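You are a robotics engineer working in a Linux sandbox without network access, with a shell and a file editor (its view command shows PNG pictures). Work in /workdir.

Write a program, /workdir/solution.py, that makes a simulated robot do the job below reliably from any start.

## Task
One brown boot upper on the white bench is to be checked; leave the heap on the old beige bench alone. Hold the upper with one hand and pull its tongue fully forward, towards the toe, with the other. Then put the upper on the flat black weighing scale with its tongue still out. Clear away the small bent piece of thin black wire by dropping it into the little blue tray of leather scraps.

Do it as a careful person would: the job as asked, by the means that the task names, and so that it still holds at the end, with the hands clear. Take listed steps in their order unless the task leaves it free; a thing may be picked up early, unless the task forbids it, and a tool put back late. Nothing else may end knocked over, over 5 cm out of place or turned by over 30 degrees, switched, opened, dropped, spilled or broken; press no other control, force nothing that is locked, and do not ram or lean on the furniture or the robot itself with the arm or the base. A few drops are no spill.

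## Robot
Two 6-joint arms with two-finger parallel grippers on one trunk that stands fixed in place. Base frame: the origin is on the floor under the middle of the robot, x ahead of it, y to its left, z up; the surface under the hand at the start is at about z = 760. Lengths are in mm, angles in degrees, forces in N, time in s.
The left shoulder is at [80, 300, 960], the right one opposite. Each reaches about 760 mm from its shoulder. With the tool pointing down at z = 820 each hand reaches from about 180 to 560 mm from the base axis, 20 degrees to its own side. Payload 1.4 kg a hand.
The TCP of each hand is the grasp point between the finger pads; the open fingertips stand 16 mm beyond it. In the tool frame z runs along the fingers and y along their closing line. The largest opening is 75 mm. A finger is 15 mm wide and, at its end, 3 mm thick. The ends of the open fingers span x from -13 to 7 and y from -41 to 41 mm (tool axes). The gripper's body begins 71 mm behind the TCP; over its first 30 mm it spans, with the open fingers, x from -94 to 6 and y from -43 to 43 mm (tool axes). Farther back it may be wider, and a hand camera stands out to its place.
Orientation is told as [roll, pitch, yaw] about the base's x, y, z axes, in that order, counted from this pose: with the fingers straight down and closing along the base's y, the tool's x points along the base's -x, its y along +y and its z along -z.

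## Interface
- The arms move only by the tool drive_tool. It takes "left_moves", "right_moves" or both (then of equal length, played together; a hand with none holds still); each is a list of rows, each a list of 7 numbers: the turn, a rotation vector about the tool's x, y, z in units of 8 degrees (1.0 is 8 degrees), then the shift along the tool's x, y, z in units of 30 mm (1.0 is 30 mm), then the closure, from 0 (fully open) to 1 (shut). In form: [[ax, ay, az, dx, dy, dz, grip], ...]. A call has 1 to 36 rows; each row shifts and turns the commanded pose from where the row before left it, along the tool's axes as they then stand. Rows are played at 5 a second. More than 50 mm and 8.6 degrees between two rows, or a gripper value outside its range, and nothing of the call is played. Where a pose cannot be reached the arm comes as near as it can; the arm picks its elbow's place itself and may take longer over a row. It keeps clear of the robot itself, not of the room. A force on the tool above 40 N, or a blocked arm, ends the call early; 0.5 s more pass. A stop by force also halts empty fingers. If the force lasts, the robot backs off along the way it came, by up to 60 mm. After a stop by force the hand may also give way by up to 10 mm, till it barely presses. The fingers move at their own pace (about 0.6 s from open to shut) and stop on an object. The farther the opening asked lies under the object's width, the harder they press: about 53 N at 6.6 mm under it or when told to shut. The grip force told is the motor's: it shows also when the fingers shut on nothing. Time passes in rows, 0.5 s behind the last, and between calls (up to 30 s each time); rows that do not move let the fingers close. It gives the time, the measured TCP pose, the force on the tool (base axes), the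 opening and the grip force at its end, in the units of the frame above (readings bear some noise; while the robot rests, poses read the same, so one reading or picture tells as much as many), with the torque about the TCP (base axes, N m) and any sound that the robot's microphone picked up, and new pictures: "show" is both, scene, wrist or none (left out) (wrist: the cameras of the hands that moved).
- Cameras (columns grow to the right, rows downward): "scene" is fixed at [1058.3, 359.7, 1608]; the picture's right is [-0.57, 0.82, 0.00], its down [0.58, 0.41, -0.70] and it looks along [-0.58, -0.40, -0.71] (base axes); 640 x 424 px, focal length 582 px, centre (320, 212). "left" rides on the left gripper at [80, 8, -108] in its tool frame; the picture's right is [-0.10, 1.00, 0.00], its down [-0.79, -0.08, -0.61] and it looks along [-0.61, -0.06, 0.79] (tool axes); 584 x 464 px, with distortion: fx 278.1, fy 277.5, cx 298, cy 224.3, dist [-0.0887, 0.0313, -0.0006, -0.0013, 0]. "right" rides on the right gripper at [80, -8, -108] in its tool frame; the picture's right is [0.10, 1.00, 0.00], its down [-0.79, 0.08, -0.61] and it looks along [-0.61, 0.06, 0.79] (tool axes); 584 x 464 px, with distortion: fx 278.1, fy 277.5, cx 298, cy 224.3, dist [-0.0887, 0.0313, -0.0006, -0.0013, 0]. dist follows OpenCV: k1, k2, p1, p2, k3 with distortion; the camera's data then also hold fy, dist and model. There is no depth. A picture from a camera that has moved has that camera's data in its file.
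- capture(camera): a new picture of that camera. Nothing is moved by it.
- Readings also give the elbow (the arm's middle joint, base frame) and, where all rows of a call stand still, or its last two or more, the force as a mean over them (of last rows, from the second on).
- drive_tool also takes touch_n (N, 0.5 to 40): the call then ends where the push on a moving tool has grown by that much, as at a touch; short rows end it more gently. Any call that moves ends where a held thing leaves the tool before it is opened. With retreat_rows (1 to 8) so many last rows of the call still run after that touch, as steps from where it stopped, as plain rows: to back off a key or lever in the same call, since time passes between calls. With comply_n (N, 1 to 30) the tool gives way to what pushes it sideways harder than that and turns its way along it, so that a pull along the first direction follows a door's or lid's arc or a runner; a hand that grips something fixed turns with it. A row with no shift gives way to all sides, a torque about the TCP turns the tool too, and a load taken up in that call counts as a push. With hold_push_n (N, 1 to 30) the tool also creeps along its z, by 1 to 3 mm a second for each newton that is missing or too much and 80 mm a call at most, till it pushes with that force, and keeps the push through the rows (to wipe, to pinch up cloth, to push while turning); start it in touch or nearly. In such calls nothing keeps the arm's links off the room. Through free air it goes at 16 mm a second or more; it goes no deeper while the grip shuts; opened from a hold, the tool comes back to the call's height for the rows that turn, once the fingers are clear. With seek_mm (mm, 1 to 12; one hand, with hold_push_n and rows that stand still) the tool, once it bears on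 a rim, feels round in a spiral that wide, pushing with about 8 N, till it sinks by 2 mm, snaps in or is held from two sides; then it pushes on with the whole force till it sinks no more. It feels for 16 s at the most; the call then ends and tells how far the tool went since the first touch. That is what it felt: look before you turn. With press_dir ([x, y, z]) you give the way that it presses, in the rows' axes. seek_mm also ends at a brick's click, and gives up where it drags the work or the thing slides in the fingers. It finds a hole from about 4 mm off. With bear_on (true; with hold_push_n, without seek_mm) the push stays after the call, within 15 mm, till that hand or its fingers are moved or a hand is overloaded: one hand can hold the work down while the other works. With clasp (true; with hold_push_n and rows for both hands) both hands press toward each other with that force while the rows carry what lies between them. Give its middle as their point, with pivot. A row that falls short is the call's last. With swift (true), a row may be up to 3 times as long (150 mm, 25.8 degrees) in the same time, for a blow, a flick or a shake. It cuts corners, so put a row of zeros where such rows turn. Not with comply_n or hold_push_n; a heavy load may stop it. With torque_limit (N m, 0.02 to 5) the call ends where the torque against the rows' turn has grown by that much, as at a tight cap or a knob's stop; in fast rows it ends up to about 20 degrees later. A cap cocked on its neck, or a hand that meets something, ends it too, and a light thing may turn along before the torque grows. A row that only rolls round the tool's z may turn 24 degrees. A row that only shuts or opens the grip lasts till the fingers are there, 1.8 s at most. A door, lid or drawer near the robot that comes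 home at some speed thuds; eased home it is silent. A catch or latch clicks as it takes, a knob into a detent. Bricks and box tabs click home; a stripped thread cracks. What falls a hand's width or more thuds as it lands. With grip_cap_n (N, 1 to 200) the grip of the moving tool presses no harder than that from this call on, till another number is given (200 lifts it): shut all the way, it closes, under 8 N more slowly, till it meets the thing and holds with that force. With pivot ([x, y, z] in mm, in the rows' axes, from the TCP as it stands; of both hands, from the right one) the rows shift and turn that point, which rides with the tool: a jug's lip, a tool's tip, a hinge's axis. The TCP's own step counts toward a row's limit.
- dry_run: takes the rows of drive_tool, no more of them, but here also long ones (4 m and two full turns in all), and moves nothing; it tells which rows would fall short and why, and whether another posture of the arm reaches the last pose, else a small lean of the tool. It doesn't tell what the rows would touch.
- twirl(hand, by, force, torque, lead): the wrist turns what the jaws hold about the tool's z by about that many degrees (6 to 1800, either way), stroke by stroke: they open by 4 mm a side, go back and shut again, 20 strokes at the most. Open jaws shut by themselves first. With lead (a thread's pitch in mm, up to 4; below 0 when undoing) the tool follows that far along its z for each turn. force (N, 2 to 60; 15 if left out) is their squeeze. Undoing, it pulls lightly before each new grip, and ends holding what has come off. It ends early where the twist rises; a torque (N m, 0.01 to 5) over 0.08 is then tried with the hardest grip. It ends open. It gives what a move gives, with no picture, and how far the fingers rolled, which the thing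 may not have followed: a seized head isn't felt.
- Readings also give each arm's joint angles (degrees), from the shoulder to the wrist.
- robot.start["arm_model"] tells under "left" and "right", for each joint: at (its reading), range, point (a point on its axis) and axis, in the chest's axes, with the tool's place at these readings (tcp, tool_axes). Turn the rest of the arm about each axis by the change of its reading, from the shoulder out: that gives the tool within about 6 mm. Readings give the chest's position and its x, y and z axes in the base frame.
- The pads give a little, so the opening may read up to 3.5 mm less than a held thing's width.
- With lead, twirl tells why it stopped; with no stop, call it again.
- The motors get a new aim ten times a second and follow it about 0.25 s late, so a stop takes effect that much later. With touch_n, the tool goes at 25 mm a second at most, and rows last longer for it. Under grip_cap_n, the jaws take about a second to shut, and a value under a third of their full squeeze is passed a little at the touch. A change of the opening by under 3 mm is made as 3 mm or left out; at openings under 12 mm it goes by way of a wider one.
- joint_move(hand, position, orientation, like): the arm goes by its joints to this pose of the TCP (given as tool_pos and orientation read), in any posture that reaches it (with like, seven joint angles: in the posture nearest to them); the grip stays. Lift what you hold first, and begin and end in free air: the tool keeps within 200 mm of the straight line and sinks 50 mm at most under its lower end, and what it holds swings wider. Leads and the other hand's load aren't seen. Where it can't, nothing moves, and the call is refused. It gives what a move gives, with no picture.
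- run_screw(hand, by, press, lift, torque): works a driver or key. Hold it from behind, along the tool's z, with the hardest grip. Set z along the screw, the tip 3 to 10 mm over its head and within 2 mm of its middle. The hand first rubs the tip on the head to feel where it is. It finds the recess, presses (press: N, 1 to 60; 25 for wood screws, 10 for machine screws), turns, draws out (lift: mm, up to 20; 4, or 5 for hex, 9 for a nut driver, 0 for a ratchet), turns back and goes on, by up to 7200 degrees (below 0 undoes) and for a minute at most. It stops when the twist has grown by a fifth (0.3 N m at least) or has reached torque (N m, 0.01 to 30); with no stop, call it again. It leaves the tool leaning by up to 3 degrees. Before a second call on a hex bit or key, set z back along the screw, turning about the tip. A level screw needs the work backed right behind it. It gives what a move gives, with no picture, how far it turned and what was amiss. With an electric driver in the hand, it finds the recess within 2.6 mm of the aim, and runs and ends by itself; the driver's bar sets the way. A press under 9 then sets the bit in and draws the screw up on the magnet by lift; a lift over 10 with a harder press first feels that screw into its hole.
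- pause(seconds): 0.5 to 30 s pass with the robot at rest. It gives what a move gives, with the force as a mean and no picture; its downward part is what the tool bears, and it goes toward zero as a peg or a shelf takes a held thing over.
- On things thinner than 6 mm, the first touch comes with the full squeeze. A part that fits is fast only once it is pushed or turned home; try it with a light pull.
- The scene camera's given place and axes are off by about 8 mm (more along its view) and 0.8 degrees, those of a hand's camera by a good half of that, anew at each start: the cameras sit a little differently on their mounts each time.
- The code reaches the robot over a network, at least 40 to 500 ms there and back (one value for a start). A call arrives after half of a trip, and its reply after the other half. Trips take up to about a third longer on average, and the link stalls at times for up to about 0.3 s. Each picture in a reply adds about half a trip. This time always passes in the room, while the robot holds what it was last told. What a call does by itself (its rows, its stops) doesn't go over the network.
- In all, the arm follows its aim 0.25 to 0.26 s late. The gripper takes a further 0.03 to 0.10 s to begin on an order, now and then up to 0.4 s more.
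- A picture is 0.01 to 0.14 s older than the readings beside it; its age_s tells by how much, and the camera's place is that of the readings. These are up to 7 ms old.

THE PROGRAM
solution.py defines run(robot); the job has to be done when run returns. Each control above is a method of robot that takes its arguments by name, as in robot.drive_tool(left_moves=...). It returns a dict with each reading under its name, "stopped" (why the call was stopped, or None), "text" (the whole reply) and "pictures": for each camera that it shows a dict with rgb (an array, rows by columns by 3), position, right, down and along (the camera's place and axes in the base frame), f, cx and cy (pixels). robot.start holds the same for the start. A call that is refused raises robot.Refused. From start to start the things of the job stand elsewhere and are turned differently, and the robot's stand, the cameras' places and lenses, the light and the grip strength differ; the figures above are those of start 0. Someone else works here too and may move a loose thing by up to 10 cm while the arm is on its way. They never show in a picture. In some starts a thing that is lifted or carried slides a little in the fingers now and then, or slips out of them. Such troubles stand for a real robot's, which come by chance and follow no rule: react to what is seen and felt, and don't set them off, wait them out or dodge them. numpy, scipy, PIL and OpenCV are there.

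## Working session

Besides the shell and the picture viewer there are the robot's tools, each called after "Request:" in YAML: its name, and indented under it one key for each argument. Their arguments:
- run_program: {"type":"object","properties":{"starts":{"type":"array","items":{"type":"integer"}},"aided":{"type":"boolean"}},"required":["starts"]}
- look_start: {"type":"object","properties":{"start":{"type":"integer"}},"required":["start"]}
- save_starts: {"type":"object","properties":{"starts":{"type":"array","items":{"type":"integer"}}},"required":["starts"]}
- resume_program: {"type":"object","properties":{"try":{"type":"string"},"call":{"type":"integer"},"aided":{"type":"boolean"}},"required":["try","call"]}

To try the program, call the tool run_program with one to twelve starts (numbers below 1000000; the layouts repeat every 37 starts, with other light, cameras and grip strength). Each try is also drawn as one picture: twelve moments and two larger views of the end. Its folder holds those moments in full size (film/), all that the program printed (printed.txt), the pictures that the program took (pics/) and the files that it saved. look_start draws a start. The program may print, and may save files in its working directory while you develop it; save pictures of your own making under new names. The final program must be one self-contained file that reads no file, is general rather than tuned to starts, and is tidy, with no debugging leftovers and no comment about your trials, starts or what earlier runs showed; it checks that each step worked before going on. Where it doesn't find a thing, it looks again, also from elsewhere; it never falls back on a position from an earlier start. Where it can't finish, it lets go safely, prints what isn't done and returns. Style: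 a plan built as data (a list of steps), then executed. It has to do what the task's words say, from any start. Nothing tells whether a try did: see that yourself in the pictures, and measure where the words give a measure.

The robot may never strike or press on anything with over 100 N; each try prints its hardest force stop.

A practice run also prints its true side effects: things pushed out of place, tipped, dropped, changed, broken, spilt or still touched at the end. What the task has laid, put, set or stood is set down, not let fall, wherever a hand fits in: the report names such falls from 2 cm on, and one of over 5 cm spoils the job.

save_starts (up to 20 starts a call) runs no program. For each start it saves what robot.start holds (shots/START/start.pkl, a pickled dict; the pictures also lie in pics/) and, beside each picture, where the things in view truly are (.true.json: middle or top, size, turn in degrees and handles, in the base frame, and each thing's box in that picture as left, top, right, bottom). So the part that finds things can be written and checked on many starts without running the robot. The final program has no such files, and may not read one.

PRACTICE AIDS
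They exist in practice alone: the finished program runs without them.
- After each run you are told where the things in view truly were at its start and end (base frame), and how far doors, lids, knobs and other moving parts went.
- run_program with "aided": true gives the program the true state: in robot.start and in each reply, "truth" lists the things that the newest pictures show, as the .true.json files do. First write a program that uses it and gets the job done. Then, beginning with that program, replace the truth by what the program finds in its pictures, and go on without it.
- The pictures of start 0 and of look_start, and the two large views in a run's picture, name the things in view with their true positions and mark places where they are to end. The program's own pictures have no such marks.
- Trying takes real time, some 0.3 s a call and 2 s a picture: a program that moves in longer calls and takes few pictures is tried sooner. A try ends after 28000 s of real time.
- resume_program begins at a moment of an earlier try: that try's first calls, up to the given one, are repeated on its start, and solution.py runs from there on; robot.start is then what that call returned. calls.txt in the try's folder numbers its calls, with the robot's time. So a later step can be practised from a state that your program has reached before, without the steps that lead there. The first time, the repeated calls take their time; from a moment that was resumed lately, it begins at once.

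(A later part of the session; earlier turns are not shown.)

View /workdir/viz/a.png

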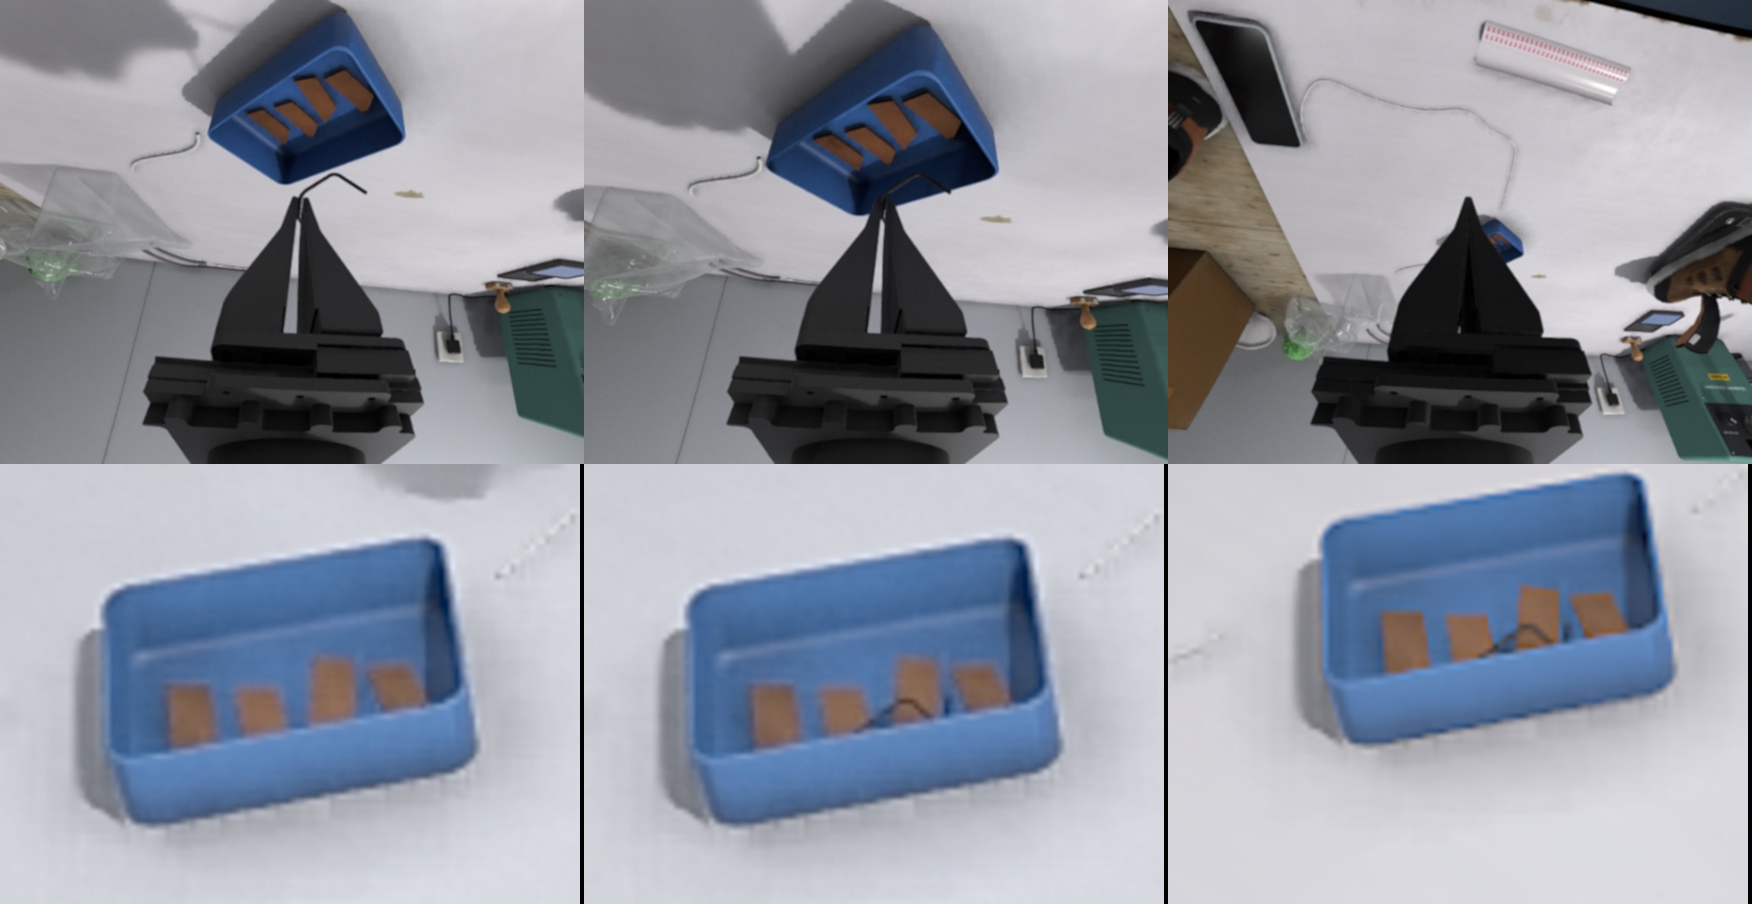

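View /workdir/runs/032_start227/film.png

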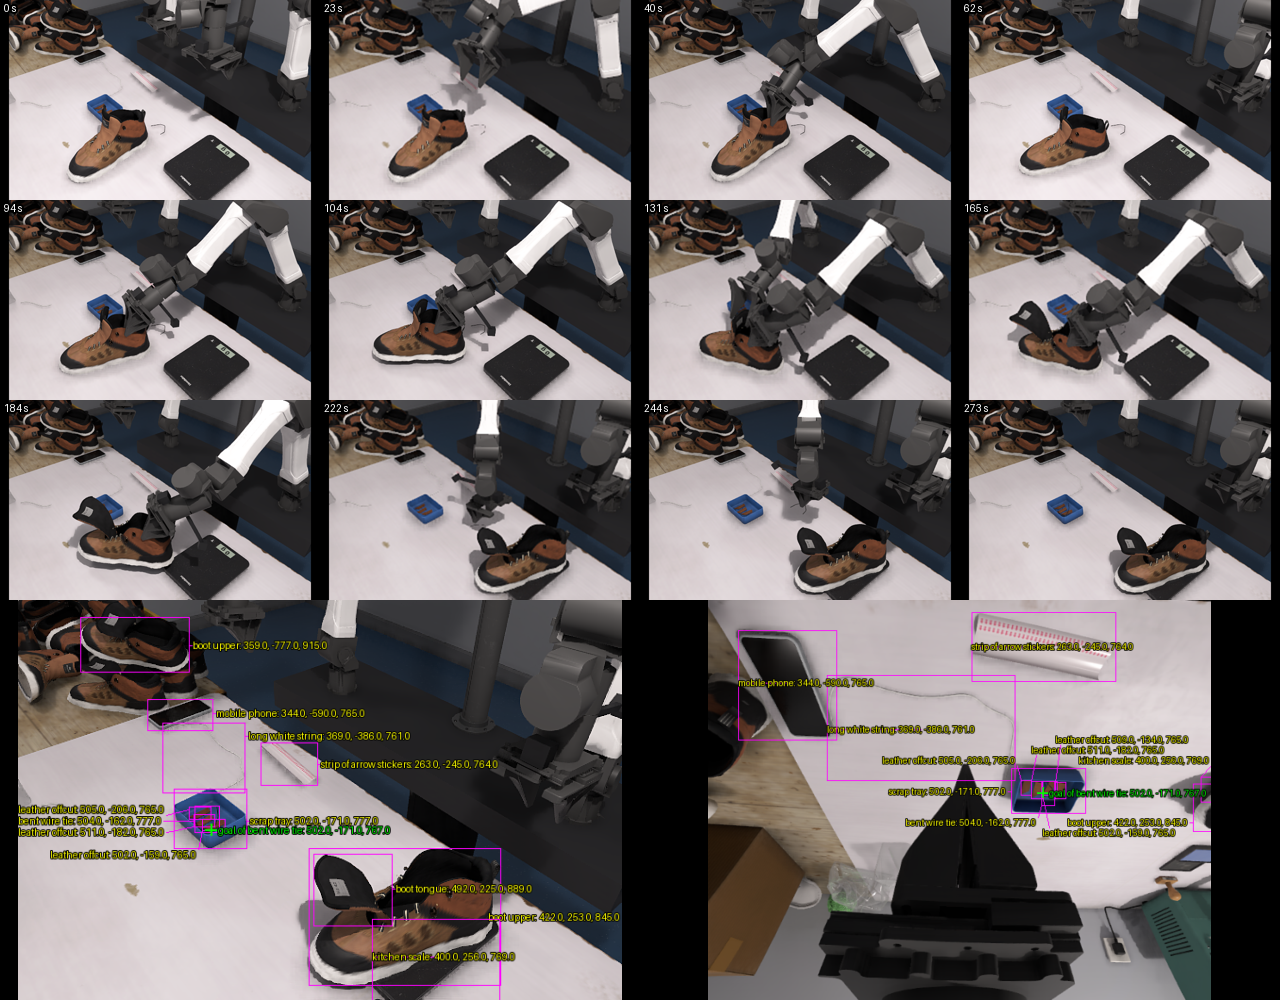

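View /workdir/runs/032_start223/film.png

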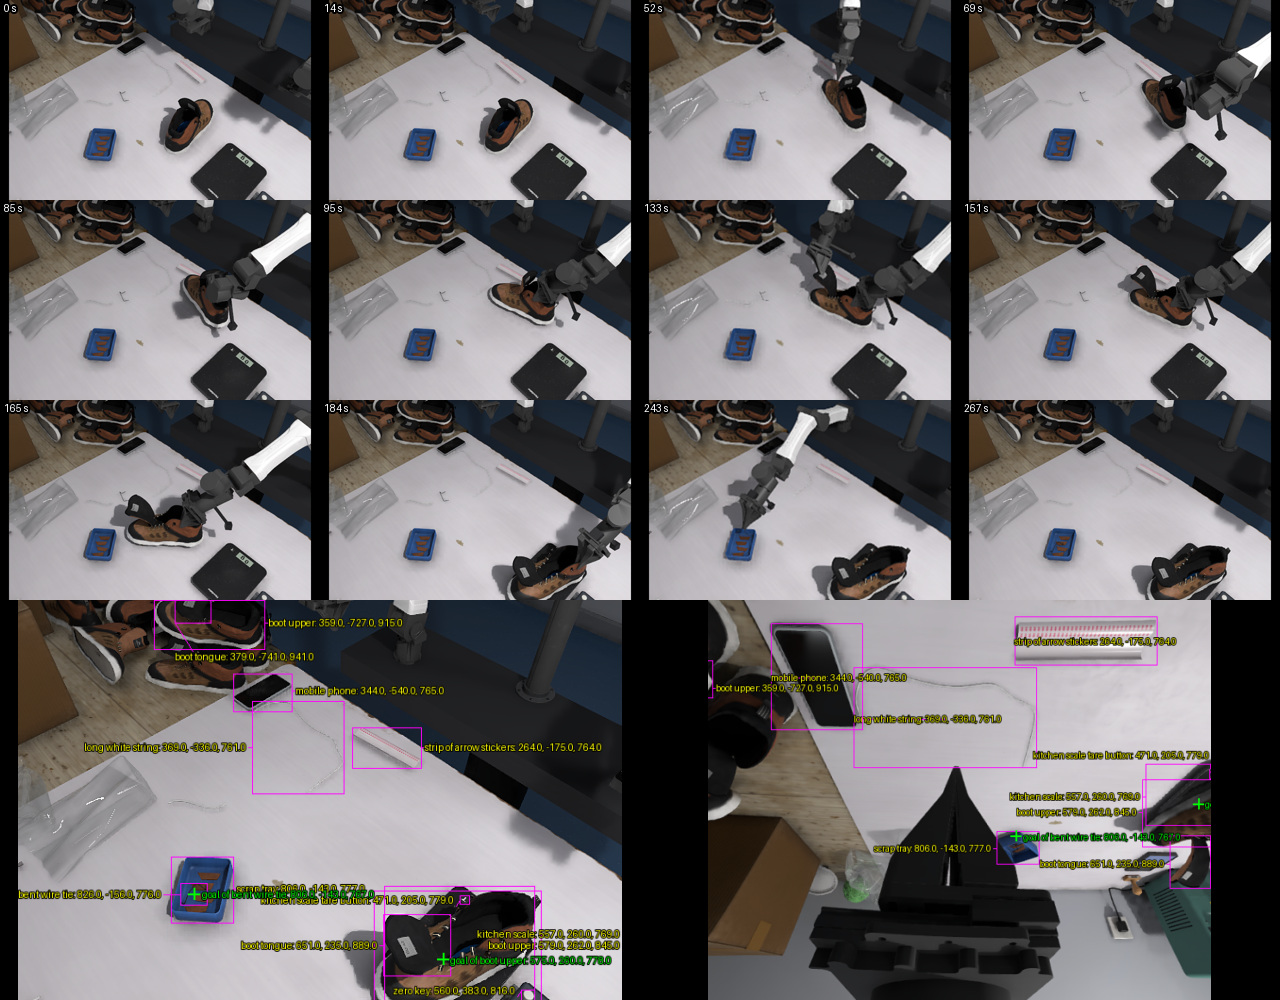

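```bash
cd /workdir/runs/032_start223; python - <<'PY'
from PIL import Image, ImageDraw
import glob
fs=sorted(glob.glob('pics/*_scene.png'))
print(len(fs),[f[5:8] for f in fs])
W,H=300,230
S=Image.new('RGB',(W*6,H*((len(fs)+5)//6)))
for k,f in enumerate(fs):
    i=Image.open(f).convert('RGB').crop((300,90,480,228)).resize((W,H),Image.BICUBIC)
    ImageDraw.Draw(i).text((4,4),f[5:8],fill=(255,255,0))
    S.paste(i,(W*(k%6),H*(k//6)))
S.save('/workdir/viz/a.png')
PY
```

```text
28 ['000', '001', '008', '009', '015', '034', '040', '048', '050', '052', '054', '056', '058', '060', '066', '098', '099', '101', '103', '105', '107', '109', '111', '113', '118', '123', '148', '171']
```

View /workdir/viz/a.png

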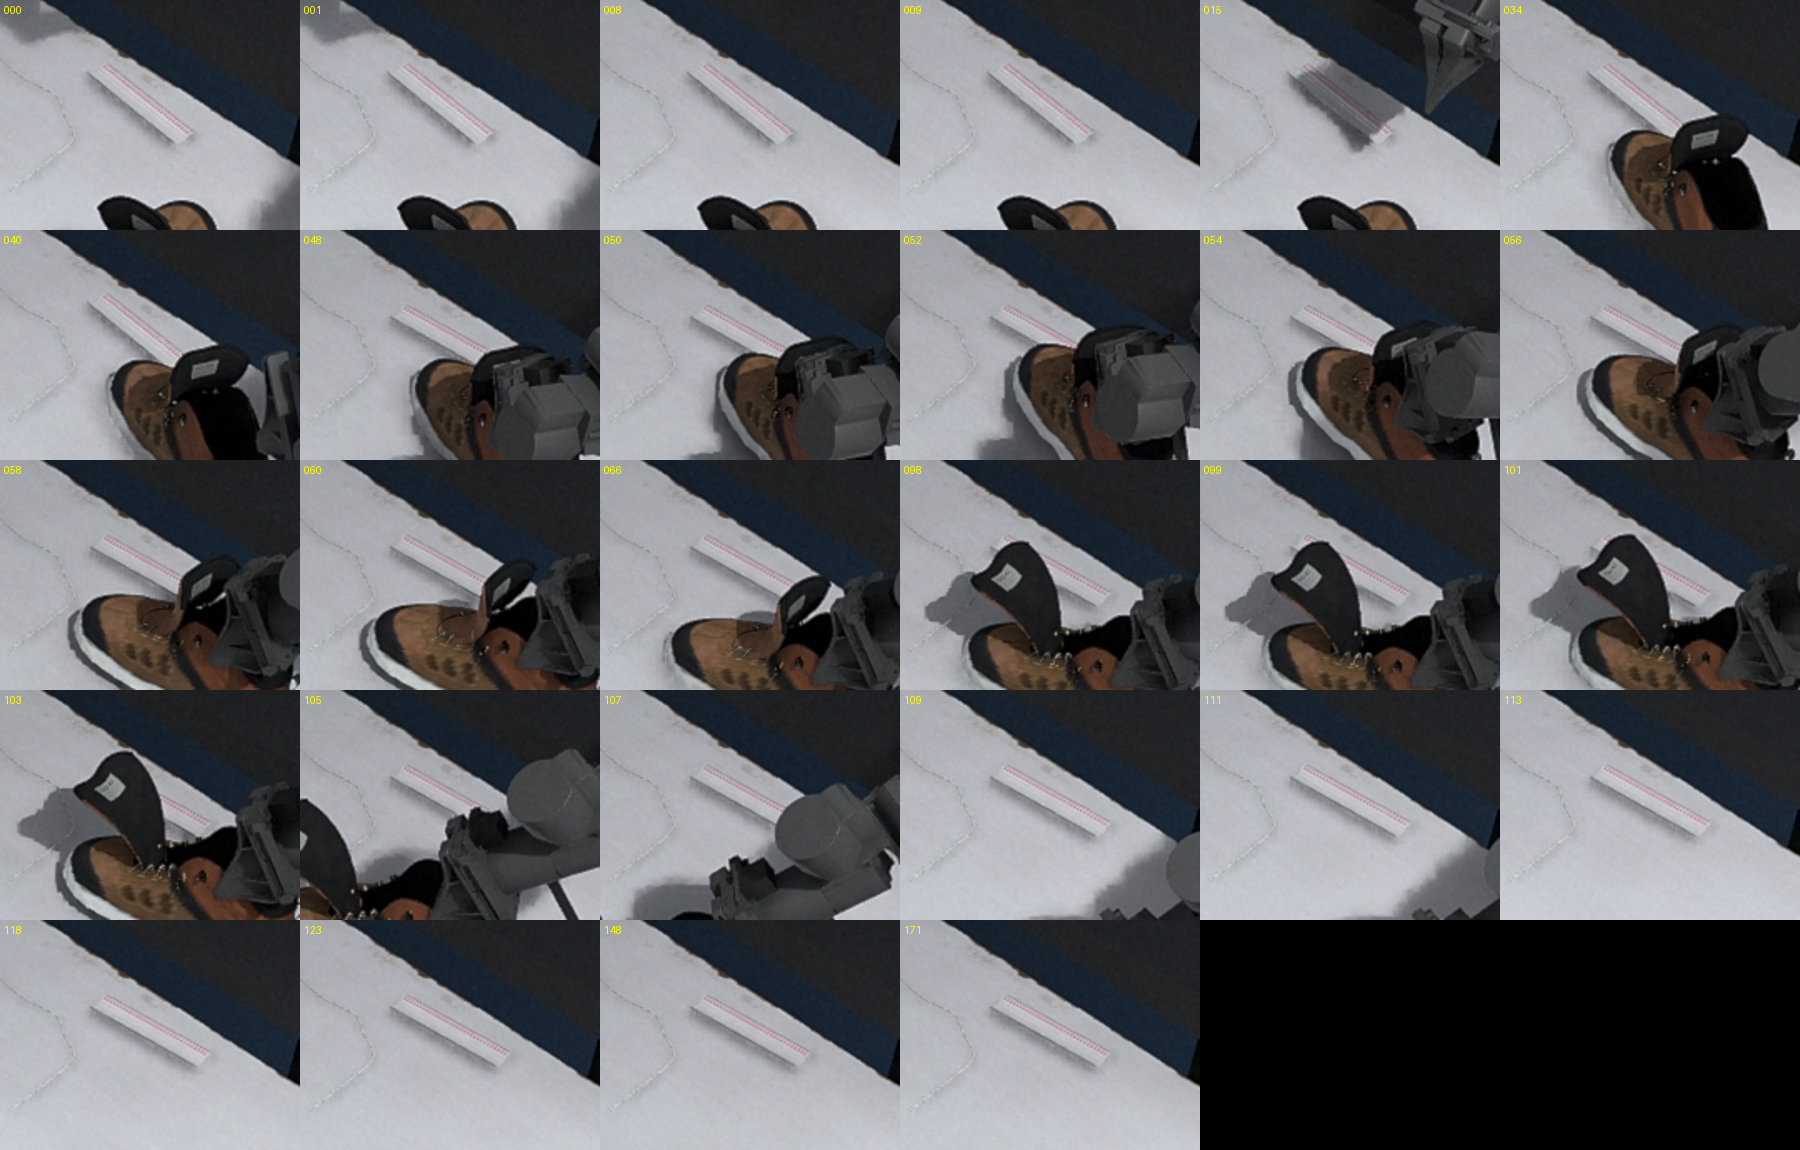

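Request:
run_program:
  starts: [261,265,267,268,269,270,271,272,273,275,276,277]
  aided: false

```text
start 261: the program ran to its end; ended at 216 s after 134 calls; force stops 0; side effects: none; picture: runs/033_start261/film.png
truly, at the start (base frame, mm): boot upper middle [571.0, 49.0, 827.0], turned -2.0 degrees; boot tongue middle [573.0, 48.0, 869.0], turned to -0.0 degrees (shut 0.0, open 75.0); kitchen scale pan top [518.0, 263.0, 778.0], turned -90.0 degrees; bent wire tie middle [540.0, -54.0, 774.0], turned -29.0 degrees; scrap tray middle [812.0, -110.0, 777.0], turned 56.0 degrees; strip of arrow stickers middle [363.0, -245.0, 764.0], its own corners [[348.0, -156.0, 760.0], [332.0, -330.0, 760.0], [375.0, -334.0, 771.0], [391.0, -159.0, 771.0]], 89% lying open; long white string middle [469.0, -386.0, 761.0]; mobile phone middle [444.0, -590.0, 765.0], turned -88.0 degrees; kitchen scale middle [500.0, 263.0, 769.0], turned -90.0 degrees; white string scrap middle [791.0, -389.0, 762.0]
truly, at the end (base frame, mm): boot upper middle [527.0, 264.0, 845.0], turned -20.0 degrees; boot tongue middle [599.0, 238.0, 889.0], turned to 75.0 degrees (shut 0.0, open 75.0); kitchen scale pan top [518.0, 263.0, 778.0], turned -90.0 degrees; bent wire tie middle [805.0, -101.0, 777.0], turned 20.0 degrees; scrap tray middle [812.0, -110.0, 777.0], turned 56.0 degrees; strip of arrow stickers middle [363.0, -245.0, 764.0], its own corners [[348.0, -156.0, 760.0], [332.0, -330.0, 760.0], [375.0, -334.0, 771.0], [391.0, -159.0, 771.0]], 89% lying open; kitchen scale tare button middle [414.0, 208.0, 779.0], slid to -0.0 (shut 0.0, open 2.0); long white string middle [469.0, -386.0, 761.0]; kitchen scale middle [500.0, 263.0, 769.0], turned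 -90.0 degrees; mobile phone middle [444.0, -590.0, 765.0], turned -88.0 degrees; zero key middle [660.0, 333.0, 816.0], slid to -0.0 (shut 0.0, open 6.0); count key middle [660.0, 365.0, 816.0], slid to -0.0 (shut 0.0, open 6.0)
truly, parts that move: boot tongue turns from 0 (shut) to 75 (open) degrees: -0 at the start, -0 to 75 on the way, 75 at the end; zero key slides from 0 (shut) to 6 (open) mm: -0 at the start, -0 to -0 on the way, -0 at the end; count key slides from 0 (shut) to 6 (open) mm: -0 at the start, -0 to -0 on the way, -0 at the end; kitchen scale tare button slides from 0 (shut) to 2 (open) mm: -0 at the start, -0 to -0 on the way, -0 at the end
All steps are done and checked.

start 265: the program ran to its end; ended at 182 s after 122 calls; force stops 0; side effects: none; picture: runs/033_start265/film.png
truly, at the start (base frame, mm): boot upper middle [494.0, 79.0, 827.0], turned -13.0 degrees; boot tongue middle [496.0, 77.0, 869.0], turned to -0.0 degrees (shut 0.0, open 75.0); kitchen scale pan top [468.0, 271.0, 778.0], turned -90.0 degrees; bent wire tie middle [525.0, -68.0, 774.0], turned -158.0 degrees; scrap tray middle [652.0, -94.0, 777.0], turned 12.0 degrees; long white string middle [419.0, -386.0, 761.0]; strip of arrow stickers middle [313.0, -245.0, 764.0], its own corners [[298.0, -156.0, 760.0], [282.0, -330.0, 760.0], [325.0, -334.0, 771.0], [341.0, -159.0, 771.0]], 89% lying open; kitchen scale tare button middle [364.0, 216.0, 779.0], slid to -0.0 (shut 0.0, open 2.0); mobile phone middle [394.0, -590.0, 765.0], turned -88.0 degrees; leather offcut middle [661.0, -128.0, 765.0], turned 12.0 degrees; leather offcut middle [663.0, -103.0, 765.0], turned 14.0 degrees; leather offcut middle [650.0, -82.0, 765.0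], turned 3.0 degrees; kitchen scale middle [450.0, 271.0, 769.0], turned -90.0 degrees; leather offcut middle [653.0, -56.0, 765.0], turned 20.0 degrees; white string scrap middle [741.0, -389.0, 762.0]
truly, at the end (base frame, mm): boot upper middle [468.0, 272.0, 845.0], turned -21.0 degrees; boot tongue middle [539.0, 244.0, 889.0], turned to 75.0 degrees (shut 0.0, open 75.0); kitchen scale pan top [468.0, 271.0, 778.0], turned -90.0 degrees; bent wire tie middle [663.0, -81.0, 778.0], turned -169.0 degrees; scrap tray middle [652.0, -94.0, 777.0], turned 12.0 degrees; strip of arrow stickers middle [313.0, -245.0, 764.0], its own corners [[298.0, -156.0, 760.0], [282.0, -330.0, 760.0], [325.0, -334.0, 771.0], [341.0, -159.0, 771.0]], 89% lying open; kitchen scale tare button middle [364.0, 216.0, 779.0], slid to -0.0 (shut 0.0, open 2.0); long white string middle [419.0, -386.0, 761.0]; kitchen scale middle [450.0, 271.0, 769.0], turned -90.0 degrees; mobile phone middle [394.0, -590.0, 765.0], turned -88.0 degrees; zero key middle [610.0, 333.0, 816.0], slid to -0.0 (shut 0.0, open 6.0); count key middle [610.0, 365.0, 816.0], slid to -0.0 (shut 0.0, open 6.0)
truly, parts that move: boot tongue turns from 0 (shut) to 75 (open) degrees: -0 at the start, -0 to 75 on the way, 75 at the end; kitchen scale tare button slides from 0 (shut) to 2 (open) mm: -0 at the start, -0 to -0 on the way, -0 at the end; zero key slides from 0 (shut) to 6 (open) mm: -0 at the start, -0 to -0 on the way, -0 at the end; count key slides from 0 (shut) to 6 (open) mm: -0 at the start, -0 to -0 on the way, -0 at the end
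All steps are done and checked.

start 267: the program ran to its end; ended at 333 s after 198 calls; force stops 0; side effects: none; picture: runs/033_start267/film.png
truly, at the start (base frame, mm): boot upper middle [568.0, -128.0, 827.0], turned 71.0 degrees; boot tongue middle [570.0, -126.0, 869.0], turned to -0.0 degrees (shut 0.0, open 75.0); kitchen scale pan top [536.0, 160.0, 778.0], turned -90.0 degrees; bent wire tie middle [409.0, -240.0, 774.0], turned 171.0 degrees; scrap tray middle [803.0, -272.0, 777.0], turned 76.0 degrees; strip of arrow stickers middle [263.0, -295.0, 764.0], its own corners [[248.0, -206.0, 760.0], [232.0, -380.0, 760.0], [275.0, -384.0, 771.0], [291.0, -210.0, 771.0]], 89% lying open; count key middle [560.0, 315.0, 816.0], slid to -0.0 (shut 0.0, open 6.0); zero key middle [560.0, 283.0, 816.0], slid to -0.0 (shut 0.0, open 6.0); kitchen scale tare button middle [432.0, 105.0, 779.0], slid to -0.0 (shut 0.0, open 2.0); kitchen scale middle [518.0, 160.0, 769.0], turned -90.0 degrees; long white string middle [369.0, -436.0, 761.0]
truly, at the end (base frame, mm): boot upper middle [427.0, -81.0, 827.0], turned -4.0 degrees; boot tongue middle [503.0, -89.0, 871.0], turned to 74.9 degrees (shut 0.0, open 75.0); kitchen scale pan top [536.0, 160.0, 778.0], turned -90.0 degrees; scrap tray middle [803.0, -272.0, 777.0], turned 76.0 degrees; strip of arrow stickers middle [263.0, -295.0, 764.0], its own corners [[248.0, -206.0, 760.0], [232.0, -380.0, 760.0], [275.0, -384.0, 771.0], [291.0, -210.0, 771.0]], 89% lying open; long white string middle [369.0, -436.0, 761.0]; count key middle [560.0, 315.0, 816.0], slid to -0.0 (shut 0.0, open 6.0); zero key middle [560.0, 283.0, 816.0], slid to -0.0 (shut 0.0, open 6.0); kitchen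 scale tare button middle [432.0, 105.0, 779.0], slid to -0.0 (shut 0.0, open 2.0); kitchen scale middle [518.0, 160.0, 769.0], turned -90.0 degrees; mobile phone middle [344.0, -640.0, 765.0], turned -88.0 degrees
truly, parts that move: boot tongue turns from 0 (shut) to 75 (open) degrees: -0 at the start, -0 to 75 on the way, 74.9 at the end; count key slides from 0 (shut) to 6 (open) mm: -0 at the start, -0 to -0 on the way, -0 at the end; zero key slides from 0 (shut) to 6 (open) mm: -0 at the start, -0 to -0 on the way, -0 at the end; kitchen scale tare button slides from 0 (shut) to 2 (open) mm: -0 at the start, -0 to -0 on the way, -0 at the end
Setback in 'bring the upper within the left hand's reach': the upper slides in the fingers.
Setback in 'put the upper on the scale': a move was stopped (stopped in row 4 (left hand): the held thing left the tool; the commanded pose is now the measured one).
All steps are done and checked.

start 268: the program ran to its end; ended at 207 s after 123 calls; force stops 0; side effects: none; picture: runs/033_start268/film.png
truly, at the start (base frame, mm): boot upper middle [467.0, 34.0, 827.0], turned -1.0 degrees; boot tongue middle [469.0, 33.0, 869.0], turned to -0.0 degrees (shut 0.0, open 75.0); kitchen scale pan top [534.0, 210.0, 778.0], turned -90.0 degrees; bent wire tie middle [557.0, -147.0, 774.0], turned -117.0 degrees; scrap tray middle [666.0, -216.0, 777.0], turned 100.0 degrees; strip of arrow stickers middle [313.0, -245.0, 764.0], its own corners [[298.0, -156.0, 760.0], [282.0, -330.0, 760.0], [325.0, -334.0, 771.0], [341.0, -160.0, 771.0]], 89% lying open; kitchen scale tare button middle [430.0, 155.0, 779.0], slid to -0.0 (shut 0.0, open 2.0); kitchen scale middle [516.0, 210.0, 769.0], turned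 -90.0 degrees; long white string middle [419.0, -386.0, 761.0]
truly, at the end (base frame, mm): boot upper middle [542.0, 210.0, 845.0], turned -19.0 degrees; boot tongue middle [614.0, 183.0, 889.0], turned to 75.0 degrees (shut 0.0, open 75.0); kitchen scale pan top [534.0, 210.0, 778.0], turned -90.0 degrees; bent wire tie middle [690.0, -214.0, 777.0], turned 171.0 degrees; scrap tray middle [666.0, -216.0, 777.0], turned 100.0 degrees; strip of arrow stickers middle [313.0, -245.0, 764.0], its own corners [[298.0, -156.0, 760.0], [282.0, -330.0, 760.0], [325.0, -334.0, 771.0], [341.0, -160.0, 771.0]], 89% lying open; long white string middle [419.0, -386.0, 761.0]; kitchen scale tare button middle [430.0, 155.0, 779.0], slid to -0.0 (shut 0.0, open 2.0); kitchen scale middle [516.0, 210.0, 769.0], turned -90.0 degrees; mobile phone middle [394.0, -591.0, 765.0], turned -88.0 degrees; zero key middle [610.0, 333.0, 816.0], slid to -0.0 (shut 0.0, open 6.0); count key middle [610.0, 365.0, 816.0], slid to -0.0 (shut 0.0, open 6.0)
truly, parts that move: boot tongue turns from 0 (shut) to 75 (open) degrees: -0 at the start, -0 to 75 on the way, 75 at the end; kitchen scale tare button slides from 0 (shut) to 2 (open) mm: -0 at the start, -0 to -0 on the way, -0 at the end; zero key slides from 0 (shut) to 6 (open) mm: -0 at the start, -0 to -0 on the way, -0 at the end; count key slides from 0 (shut) to 6 (open) mm: -0 at the start, -0 to -0 on the way, -0 at the end
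All steps are done and checked.

start 269: the program ran to its end; ended at 191 s after 124 calls; force stops 0; side effects: none; picture: runs/033_start269/film.png
truly, at the start (base frame, mm): boot upper middle [471.0, 41.0, 827.0], turned -2.0 degrees; boot tongue middle [473.0, 40.0, 869.0], turned to -0.0 degrees (shut 0.0, open 75.0); kitchen scale pan top [418.0, 255.0, 778.0], turned -90.0 degrees; bent wire tie middle [352.0, -54.0, 774.0], turned -12.0 degrees; scrap tray middle [684.0, -152.0, 777.0], turned 151.0 degrees; kitchen scale tare button middle [314.0, 200.0, 779.0], slid to -0.0 (shut 0.0, open 2.0); strip of arrow stickers middle [263.0, -245.0, 764.0], its own corners [[248.0, -156.0, 760.0], [232.0, -330.0, 760.0], [275.0, -334.0, 771.0], [291.0, -159.0, 771.0]], 89% lying open; kitchen scale middle [400.0, 255.0, 769.0], turned -90.0 degrees; long white string middle [369.0, -386.0, 761.0]; zero key middle [560.0, 333.0, 816.0], slid to -0.0 (shut 0.0, open 6.0)
truly, at the end (base frame, mm): boot upper middle [421.0, 256.0, 845.0], turned -19.0 degrees; boot tongue middle [493.0, 229.0, 889.0], turned to 75.0 degrees (shut 0.0, open 75.0); bent wire tie middle [699.0, -135.0, 777.0], turned 23.0 degrees; scrap tray middle [684.0, -152.0, 777.0], turned 151.0 degrees; strip of arrow stickers middle [263.0, -245.0, 764.0], its own corners [[248.0, -156.0, 760.0], [232.0, -330.0, 760.0], [275.0, -334.0, 771.0], [291.0, -159.0, 771.0]], 89% lying open; long white string middle [369.0, -386.0, 761.0]; kitchen scale middle [400.0, 255.0, 769.0], turned -90.0 degrees; zero key middle [560.0, 333.0, 816.0], slid to -0.0 (shut 0.0, open 6.0); count key middle [560.0, 365.0, 816.0], slid to -0.0 (shut 0.0, open 6.0); mobile phone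 middle [344.0, -590.0, 765.0], turned -88.0 degrees
truly, parts that move: boot tongue turns from 0 (shut) to 75 (open) degrees: -0 at the start, -0 to 75 on the way, 75 at the end; kitchen scale tare button slides from 0 (shut) to 2 (open) mm: -0 at the start, -0 to -0 on the way, -0 at the end; zero key slides from 0 (shut) to 6 (open) mm: -0 at the start, -0 to -0 on the way, -0 at the end; count key slides from 0 (shut) to 6 (open) mm: -0 at the start, -0 to -0 on the way, -0 at the end
All steps are done and checked.

start 270: the program ran to its end; ended at 285 s after 171 calls; force stops 0; side effects: none; picture: runs/033_start270/film.png
truly, at the start (base frame, mm): boot upper middle [688.0, 9.0, 827.0], turned 15.0 degrees; boot tongue middle [691.0, 9.0, 869.0], turned to -0.0 degrees (shut 0.0, open 75.0); kitchen scale pan top [555.0, 210.0, 778.0], turned -90.0 degrees; bent wire tie middle [483.0, -169.0, 774.0], turned 179.0 degrees; scrap tray middle [785.0, -190.0, 777.0], turned 148.0 degrees; long white string middle [369.0, -386.0, 761.0]; zero key middle [560.0, 333.0, 816.0], slid to -0.0 (shut 0.0, open 6.0); count key middle [560.0, 365.0, 816.0], slid to -0.0 (shut 0.0, open 6.0); kitchen scale tare button middle [451.0, 155.0, 779.0], slid to -0.0 (shut 0.0, open 2.0); strip of arrow stickers middle [263.0, -245.0, 764.0], its own corners [[248.0, -156.0, 760.0], [232.0, -330.0, 760.0], [275.0, -334.0, 771.0], [291.0, -159.0, 771.0]], 89% lying open; kitchen scale middle [537.0, 210.0, 769.0], turned -90.0 degrees; mobile phone middle [344.0, -590.0, 765.0], turned -88.0 degrees; white string scrap middle [691.0, -389.0, 762.0]; leather offcut middle [758.0, -217.0, 765.0], turned 156.0 degrees; leather offcut middle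 [778.0, -200.0, 765.0], turned 139.0 degrees; leather offcut middle [784.0, -176.0, 765.0], turned 149.0 degrees
truly, at the end (base frame, mm): boot upper middle [568.0, 211.0, 845.0], turned -22.0 degrees; boot tongue middle [638.0, 181.0, 889.0], turned to 75.0 degrees (shut 0.0, open 75.0); kitchen scale pan top [555.0, 210.0, 778.0], turned -90.0 degrees; bent wire tie middle [803.0, -197.0, 776.0], turned 175.0 degrees; scrap tray middle [785.0, -190.0, 777.0], turned 148.0 degrees; strip of arrow stickers middle [263.0, -245.0, 764.0], its own corners [[248.0, -156.0, 760.0], [232.0, -330.0, 760.0], [275.0, -334.0, 771.0], [291.0, -159.0, 771.0]], 89% lying open; long white string middle [369.0, -386.0, 761.0]; zero key middle [560.0, 333.0, 816.0], slid to -0.0 (shut 0.0, open 6.0); kitchen scale tare button middle [451.0, 155.0, 779.0], slid to -0.0 (shut 0.0, open 2.0); count key middle [560.0, 365.0, 816.0], slid to -0.0 (shut 0.0, open 6.0); mobile phone middle [344.0, -590.0, 765.0], turned -88.0 degrees; kitchen scale middle [537.0, 210.0, 769.0], turned -90.0 degrees
truly, parts that move: boot tongue turns from 0 (shut) to 75 (open) degrees: -0 at the start, -0 to 75 on the way, 75 at the end; zero key slides from 0 (shut) to 6 (open) mm: -0 at the start, -0 to -0 on the way, -0 at the end; count key slides from 0 (shut) to 6 (open) mm: -0 at the start, -0 to -0 on the way, -0 at the end; kitchen scale tare button slides from 0 (shut) to 2 (open) mm: -0 at the start, -0 to -0 on the way, -0 at the end
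All steps are done and checked.

start 271: the program ran to its end; ended at 200 s after 118 calls; force stops 0; side effects: none; picture: runs/033_start271/film.png
truly, at the start (base frame, mm): boot upper middle [494.0, 14.0, 827.0], turned 5.0 degrees; boot tongue middle [497.0, 13.0, 869.0], turned to -0.0 degrees (shut 0.0, open 75.0); kitchen scale pan top [418.0, 246.0, 778.0], turned -90.0 degrees; bent wire tie middle [410.0, -160.0, 774.0], turned -58.0 degrees; scrap tray middle [551.0, -189.0, 777.0], turned -175.0 degrees; kitchen scale tare button middle [314.0, 191.0, 779.0], slid to -0.0 (shut 0.0, open 2.0); strip of arrow stickers middle [263.0, -245.0, 764.0], its own corners [[248.0, -156.0, 760.0], [232.0, -330.0, 760.0], [275.0, -334.0, 771.0], [291.0, -160.0, 771.0]], 89% lying open; kitchen scale middle [400.0, 246.0, 769.0], turned -90.0 degrees; leather offcut middle [546.0, -154.0, 765.0], turned -175.0 degrees; leather offcut middle [541.0, -178.0, 765.0], turned -174.0 degrees; long white string middle [369.0, -386.0, 761.0]; leather offcut middle [551.0, -201.0, 765.0], turned 176.0 degrees; leather offcut middle [546.0, -226.0, 765.0], turned -167.0 degrees; zero key middle [560.0, 333.0, 816.0], slid to -0.0 (shut 0.0, open 6.0)
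truly, at the end (base frame, mm): boot upper middle [419.0, 251.0, 845.0], turned -19.0 degrees; boot tongue middle [490.0, 225.0, 889.0], turned to 75.0 degrees (shut 0.0, open 75.0); bent wire tie middle [561.0, -204.0, 778.0], turned 7.0 degrees; scrap tray middle [551.0, -189.0, 777.0], turned -175.0 degrees; strip of arrow stickers middle [263.0, -245.0, 764.0], its own corners [[248.0, -156.0, 760.0], [232.0, -330.0, 760.0], [275.0, -334.0, 771.0], [291.0, -160.0, 771.0]], 89% lying open; long white string middle [369.0, -386.0, 761.0]; kitchen scale tare button middle [314.0, 191.0, 779.0], slid to -0.0 (shut 0.0, open 2.0); kitchen scale middle [400.0, 246.0, 769.0], turned -90.0 degrees; zero key middle [560.0, 333.0, 816.0], slid to -0.0 (shut 0.0, open 6.0); count key middle [560.0, 365.0, 816.0], slid to -0.0 (shut 0.0, open 6.0); mobile phone middle [344.0, -590.0, 765.0], turned -88.0 degrees; leather offcut middle [546.0, -226.0, 765.0], turned -167.0 degrees; leather offcut middle [551.0, -201.0, 765.0], turned 176.0 degrees; leather offcut middle [541.0, -178.0, 765.0], turned -174.0 degrees; leather offcut middle [546.0, -154.0, 765.0], turned -175.0 degrees
truly, parts that move: boot tongue turns from 0 (shut) to 75 (open) degrees: -0 at the start, -0 to 75 on the way, 75 at the end; kitchen scale tare button slides from 0 (shut) to 2 (open) mm: -0 at the start, -0 to -0 on the way, -0 at the end; zero key slides from 0 (shut) to 6 (open) mm: -0 at the start, -0 to -0 on the way, -0 at the end; count key slides from 0 (shut) to 6 (open) mm: -0 at the start, -0 to -0 on the way, -0 at the end
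All steps are done and checked.

start 272: the program ran to its end; ended at 255 s after 155 calls; force stops 0; side effects: none; picture: runs/033_start272/film.png
truly, at the start (base frame, mm): boot upper middle [543.0, -102.0, 827.0], turned -177.0 degrees; boot tongue middle [540.0, -101.0, 869.0], turned to -0.0 degrees (shut 0.0, open 75.0); kitchen scale pan top [549.0, 160.0, 778.0], turned -90.0 degrees; bent wire tie middle [634.0, -252.0, 774.0], turned -121.0 degrees; scrap tray middle [759.0, -318.0, 777.0], turned 171.0 degrees; strip of arrow stickers middle [363.0, -295.0, 764.0], its own corners [[348.0, -206.0, 760.0], [332.0, -380.0, 760.0], [375.0, -384.0, 771.0], [391.0, -210.0, 771.0]], 89% lying open; kitchen scale tare button middle [445.0, 105.0, 779.0], slid to -0.0 (shut 0.0, open 2.0); kitchen scale middle [531.0, 160.0, 769.0], turned -90.0 degrees; zero key middle [660.0, 283.0, 816.0], slid to -0.0 (shut 0.0, open 6.0); count key middle [660.0, 315.0, 816.0], slid to -0.0 (shut 0.0, open 6.0); long white string middle [469.0, -436.0, 761.0]
truly, at the end (base frame, mm): boot upper middle [559.0, 154.0, 845.0], turned -20.0 degrees; boot tongue middle [630.0, 127.0, 889.0], turned to 75.0 degrees (shut 0.0, open 75.0); kitchen scale pan top [549.0, 160.0, 778.0], turned -90.0 degrees; bent wire tie middle [772.0, -325.0, 777.0], turned -167.0 degrees; scrap tray middle [759.0, -318.0, 777.0], turned 171.0 degrees; strip of arrow stickers middle [363.0, -299.0, 764.0], its own corners [[354.0, -209.0, 760.0], [327.0, -382.0, 760.0], [370.0, -388.0, 771.0], [397.0, -215.0, 771.0]], 90% lying open; long white string middle [469.0, -436.0, 761.0]; kitchen scale tare button middle [445.0, 105.0, 779.0], slid to -0.0 (shut 0.0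, open 2.0); kitchen scale middle [531.0, 160.0, 769.0], turned -90.0 degrees; mobile phone middle [444.0, -641.0, 765.0], turned -88.0 degrees; count key middle [660.0, 315.0, 816.0], slid to -0.0 (shut 0.0, open 6.0); zero key middle [660.0, 283.0, 816.0], slid to -0.0 (shut 0.0, open 6.0)
truly, parts that move: boot tongue turns from 0 (shut) to 75 (open) degrees: -0 at the start, -0 to 75 on the way, 75 at the end; kitchen scale tare button slides from 0 (shut) to 2 (open) mm: -0 at the start, -0 to -0 on the way, -0 at the end; zero key slides from 0 (shut) to 6 (open) mm: -0 at the start, -0 to -0 on the way, -0 at the end; count key slides from 0 (shut) to 6 (open) mm: -0 at the start, -0 to -0 on the way, -0 at the end
All steps are done and checked.

start 273: the program ran to its end; ended at 237 s after 162 calls; force stops 0; side effects: none; picture: runs/033_start273/film.png
truly, at the start (base frame, mm): boot upper middle [661.0, -80.0, 827.0], turned -5.0 degrees; boot tongue middle [663.0, -81.0, 869.0], turned to -0.0 degrees (shut 0.0, open 75.0); kitchen scale pan top [497.0, 160.0, 778.0], turned -90.0 degrees; bent wire tie middle [427.0, -173.0, 774.0], turned 16.0 degrees; scrap tray middle [596.0, -264.0, 777.0], turned -148.0 degrees; strip of arrow stickers middle [263.0, -295.0, 764.0], its own corners [[248.0, -206.0, 760.0], [232.0, -380.0, 760.0], [275.0, -384.0, 771.0], [291.0, -209.0, 771.0]], 89% lying open; kitchen scale tare button middle [393.0, 105.0, 779.0], slid to -0.0 (shut 0.0, open 2.0); zero key middle [560.0, 283.0, 816.0], slid to -0.0 (shut 0.0, open 6.0); count key middle [560.0, 315.0, 816.0], slid to -0.0 (shut 0.0, open 6.0); kitchen scale middle [479.0, 160.0, 769.0], turned -90.0 degrees; long white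 string middle [369.0, -436.0, 761.0]; leather offcut middle [576.0, -235.0, 765.0], turned -148.0 degrees
truly, at the end (base frame, mm): boot upper middle [504.0, 163.0, 845.0], turned -20.0 degrees; boot tongue middle [576.0, 135.0, 889.0], turned to 75.0 degrees (shut 0.0, open 75.0); kitchen scale pan top [497.0, 160.0, 778.0], turned -90.0 degrees; bent wire tie middle [604.0, -253.0, 777.0], turned 0.0 degrees; scrap tray middle [596.0, -264.0, 777.0], turned -148.0 degrees; strip of arrow stickers middle [263.0, -295.0, 764.0], its own corners [[248.0, -206.0, 760.0], [232.0, -380.0, 760.0], [275.0, -384.0, 771.0], [291.0, -209.0, 771.0]], 89% lying open; long white string middle [369.0, -436.0, 761.0]; count key middle [560.0, 315.0, 816.0], slid to -0.0 (shut 0.0, open 6.0); zero key middle [560.0, 283.0, 816.0], slid to -0.0 (shut 0.0, open 6.0); kitchen scale tare button middle [393.0, 105.0, 779.0], slid to -0.0 (shut 0.0, open 2.0); kitchen scale middle [479.0, 160.0, 769.0], turned -90.0 degrees; mobile phone middle [344.0, -640.0, 765.0], turned -88.0 degrees; leather offcut middle [582.0, -259.0, 765.0], turned -146.0 degrees; leather offcut middle [576.0, -235.0, 765.0], turned -148.0 degrees; leather offcut middle [602.0, -275.0, 765.0], turned -157.0 degrees; leather offcut middle [608.0, -300.0, 765.0], turned -140.0 degrees
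truly, parts that move: boot tongue turns from 0 (shut) to 75 (open) degrees: -0 at the start, -0 to 75 on the way, 75 at the end; kitchen scale tare button slides from 0 (shut) to 2 (open) mm: -0 at the start, -0 to -0 on the way, -0 at the end; zero key slides from 0 (shut) to 6 (open) mm: -0 at the start, -0 to -0 on the way, -0 at the end; count key slides from 0 (shut) to 6 (open) mm: -0 at the start, -0 to -0 on the way, -0 at the end
All steps are done and checked.

start 275: the program ran to its end; ended at 357 s after 170 calls; force stops 0; side effects: none; picture: runs/033_start275/film.png
truly, at the start (base frame, mm): boot upper middle [591.0, 8.0, 827.0], turned 169.0 degrees; boot tongue middle [589.0, 10.0, 869.0], turned to -0.0 degrees (shut 0.0, open 75.0); kitchen scale pan top [469.0, 210.0, 778.0], turned -90.0 degrees; bent wire tie middle [550.0, -208.0, 774.0], turned -13.0 degrees; scrap tray middle [706.0, -246.0, 777.0], turned 5.0 degrees; long white string middle [369.0, -386.0, 761.0]; strip of arrow stickers middle [263.0, -245.0, 764.0], its own corners [[248.0, -156.0, 760.0], [232.0, -330.0, 760.0], [275.0, -334.0, 771.0], [291.0, -159.0, 771.0]], 89% lying open; kitchen scale tare button middle [365.0, 155.0, 779.0], slid to -0.0 (shut 0.0, open 2.0); mobile phone middle [344.0, -590.0, 765.0], turned -88.0 degrees; white string scrap middle [691.0, -389.0, 762.0]; leather offcut middle [711.0, -281.0, 765.0], turned 5.0 degrees; leather offcut middle [706.0, -234.0, 765.0], turned -4.0 degrees; leather offcut middle [716.0, -257.0, 765.0], turned 6.0 degrees; leather offcut middle [711.0, -209.0, 765.0], turned 13.0 degrees; kitchen scale middle [451.0, 210.0, 769.0], turned -90.0 degrees; zero key middle [560.0, 333.0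, 816.0], slid to -0.0 (shut 0.0, open 6.0)
truly, at the end (base frame, mm): boot upper middle [475.0, 197.0, 845.0], turned -18.0 degrees; boot tongue middle [547.0, 172.0, 889.0], turned to 75.0 degrees (shut 0.0, open 75.0); kitchen scale pan top [469.0, 210.0, 778.0], turned -90.0 degrees; bent wire tie middle [705.0, -258.0, 778.0], turned -5.0 degrees; scrap tray middle [706.0, -246.0, 777.0], turned 5.0 degrees; strip of arrow stickers middle [262.0, -245.0, 764.0], its own corners [[246.0, -156.0, 760.0], [233.0, -330.0, 760.0], [276.0, -334.0, 771.0], [290.0, -159.0, 771.0]], 89% lying open; long white string middle [369.0, -386.0, 761.0]; kitchen scale middle [451.0, 210.0, 769.0], turned -90.0 degrees; zero key middle [560.0, 333.0, 816.0], slid to -0.0 (shut 0.0, open 6.0); count key middle [560.0, 365.0, 816.0], slid to -0.0 (shut 0.0, open 6.0); mobile phone middle [344.0, -590.0, 765.0], turned -88.0 degrees
truly, parts that move: boot tongue turns from 0 (shut) to 75 (open) degrees: -0 at the start, -0 to 75 on the way, 75 at the end; kitchen scale tare button slides from 0 (shut) to 2 (open) mm: -0 at the start, -0 to -0 on the way, -0 at the end; zero key slides from 0 (shut) to 6 (open) mm: -0 at the start, -0 to -0 on the way, -0 at the end; count key slides from 0 (shut) to 6 (open) mm: -0 at the start, -0 to -0 on the way, -0 at the end
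Setback in 'pick up the wire': the right hand does not see the wire where it was.
All steps are done and checked.

start 276: the program ran to its end; ended at 262 s after 163 calls; force stops 0; side effects: none; picture: runs/033_start276/film.png
truly, at the start (base frame, mm): boot upper middle [681.0, -22.0, 827.0], turned 22.0 degrees; boot tongue middle [684.0, -22.0, 869.0], turned to -0.0 degrees (shut 0.0, open 75.0); kitchen scale pan top [533.0, 210.0, 778.0], turned -90.0 degrees; bent wire tie middle [484.0, -194.0, 774.0], turned 103.0 degrees; scrap tray middle [823.0, -198.0, 777.0], turned -87.0 degrees; zero key middle [510.0, 333.0, 816.0], slid to -0.0 (shut 0.0, open 6.0); count key middle [510.0, 365.0, 816.0], slid to -0.0 (shut 0.0, open 6.0); long white string middle [319.0, -386.0, 761.0]; kitchen scale tare button middle [429.0, 155.0, 779.0], slid to -0.0 (shut 0.0, open 2.0); kitchen scale middle [515.0, 210.0, 769.0], turned -90.0 degrees; strip of arrow stickers middle [213.0, -245.0, 764.0], its own corners [[198.0, -156.0, 760.0], [182.0, -330.0, 760.0], [225.0, -334.0, 771.0], [241.0, -159.0, 771.0]], 89% lying open; white string scrap middle [641.0, -389.0, 762.0]; mobile phone middle [294.0, -590.0, 765.0], turned -88.0 degrees; leather offcut middle [788.0, -201.0, 765.0], turned -88.0 degrees; leather offcut middle [812.0, -207.0, 765.0], turned -86.0 degrees
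truly, at the end (base frame, mm): boot upper middle [546.0, 212.0, 845.0], turned -18.0 degrees; boot tongue middle [619.0, 188.0, 889.0], turned to 75.0 degrees (shut 0.0, open 75.0); kitchen scale pan top [533.0, 210.0, 778.0], turned -90.0 degrees; bent wire tie middle [815.0, -214.0, 777.0], turned 109.0 degrees; scrap tray middle [823.0, -198.0, 777.0], turned -87.0 degrees; long white string middle [319.0, -386.0, 761.0]; strip of arrow stickers middle [213.0, -245.0, 764.0], its own corners [[198.0, -156.0, 760.0], [182.0, -330.0, 760.0], [225.0, -334.0, 771.0], [241.0, -159.0, 771.0]], 89% lying open; count key middle [510.0, 365.0, 816.0], slid to -0.0 (shut 0.0, open 6.0); mobile phone middle [294.0, -590.0, 765.0], turned -88.0 degrees; kitchen scale middle [515.0, 210.0, 769.0], turned -90.0 degrees; white string scrap middle [641.0, -389.0, 762.0]
truly, parts that move: boot tongue turns from 0 (shut) to 75 (open) degrees: -0 at the start, -0 to 75 on the way, 75 at the end; zero key slides from 0 (shut) to 6 (open) mm: -0 at the start, -0 to -0 on the way, -0 at the end; count key slides from 0 (shut) to 6 (open) mm: -0 at the start, -0 to -0 on the way, -0 at the end; kitchen scale tare button slides from 0 (shut) to 2 (open) mm: -0 at the start, -0 to -0 on the way, -0 at the end; heat dial turns from 0 (shut) to 100 (open) degrees: 0 at the start, 0 to 0 on the way, 0 at the end
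All steps are done and checked.

start 277: the program ran to its end; ended at 272 s after 156 calls; force stops 0; side effects: none; picture: runs/033_start277/film.png
truly, at the start (base frame, mm): boot upper middle [541.0, -18.0, 827.0], turned 179.0 degrees; boot tongue middle [539.0, -17.0, 869.0], turned to -0.0 degrees (shut 0.0, open 75.0); kitchen scale pan top [468.0, 201.0, 778.0], turned -90.0 degrees; bent wire tie middle [410.0, -199.0, 774.0], turned 79.0 degrees; scrap tray middle [694.0, -167.0, 777.0], turned -54.0 degrees; kitchen scale tare button middle [364.0, 146.0, 779.0], slid to -0.0 (shut 0.0, open 2.0); strip of arrow stickers middle [313.0, -295.0, 764.0], its own corners [[298.0, -206.0, 760.0], [282.0, -380.0, 760.0], [325.0, -384.0, 771.0], [341.0, -210.0, 771.0]], 89% lying open; kitchen scale middle [450.0, 201.0, 769.0], turned -90.0 degrees; long white string middle [419.0, -436.0, 761.0]
truly, at the end (base frame, mm): boot upper middle [472.0, 203.0, 845.0], turned -19.0 degrees; boot tongue middle [544.0, 176.0, 889.0], turned to 75.0 degrees (shut 0.0, open 75.0); kitchen scale pan top [468.0, 201.0, 778.0], turned -90.0 degrees; bent wire tie middle [704.0, -152.0, 777.0], turned 22.0 degrees; scrap tray middle [694.0, -167.0, 777.0], turned -54.0 degrees; strip of arrow stickers middle [313.0, -295.0, 764.0], its own corners [[298.0, -206.0, 760.0], [282.0, -380.0, 760.0], [325.0, -384.0, 771.0], [341.0, -210.0, 771.0]], 89% lying open; long white string middle [419.0, -436.0, 761.0]; kitchen scale tare button middle [364.0, 146.0, 779.0], slid to -0.0 (shut 0.0, open 2.0); kitchen scale middle [450.0, 201.0, 769.0], turned -90.0 degrees; count key middle [610.0, 315.0, 816.0], slid to -0.0 (shut 0.0, open 6.0);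 zero key middle [610.0, 283.0, 816.0], slid to -0.0 (shut 0.0, open 6.0); mobile phone middle [394.0, -641.0, 765.0], turned -88.0 degrees
truly, parts that move: boot tongue turns from 0 (shut) to 75 (open) degrees: -0 at the start, -0 to 75 on the way, 75 at the end; kitchen scale tare button slides from 0 (shut) to 2 (open) mm: -0 at the start, -0 to -0 on the way, -0 at the end; zero key slides from 0 (shut) to 6 (open) mm: -0 at the start, -0 to -0 on the way, -0 at the end; count key slides from 0 (shut) to 6 (open) mm: -0 at the start, -0 to -0 on the way, -0 at the end
All steps are done and checked.
```

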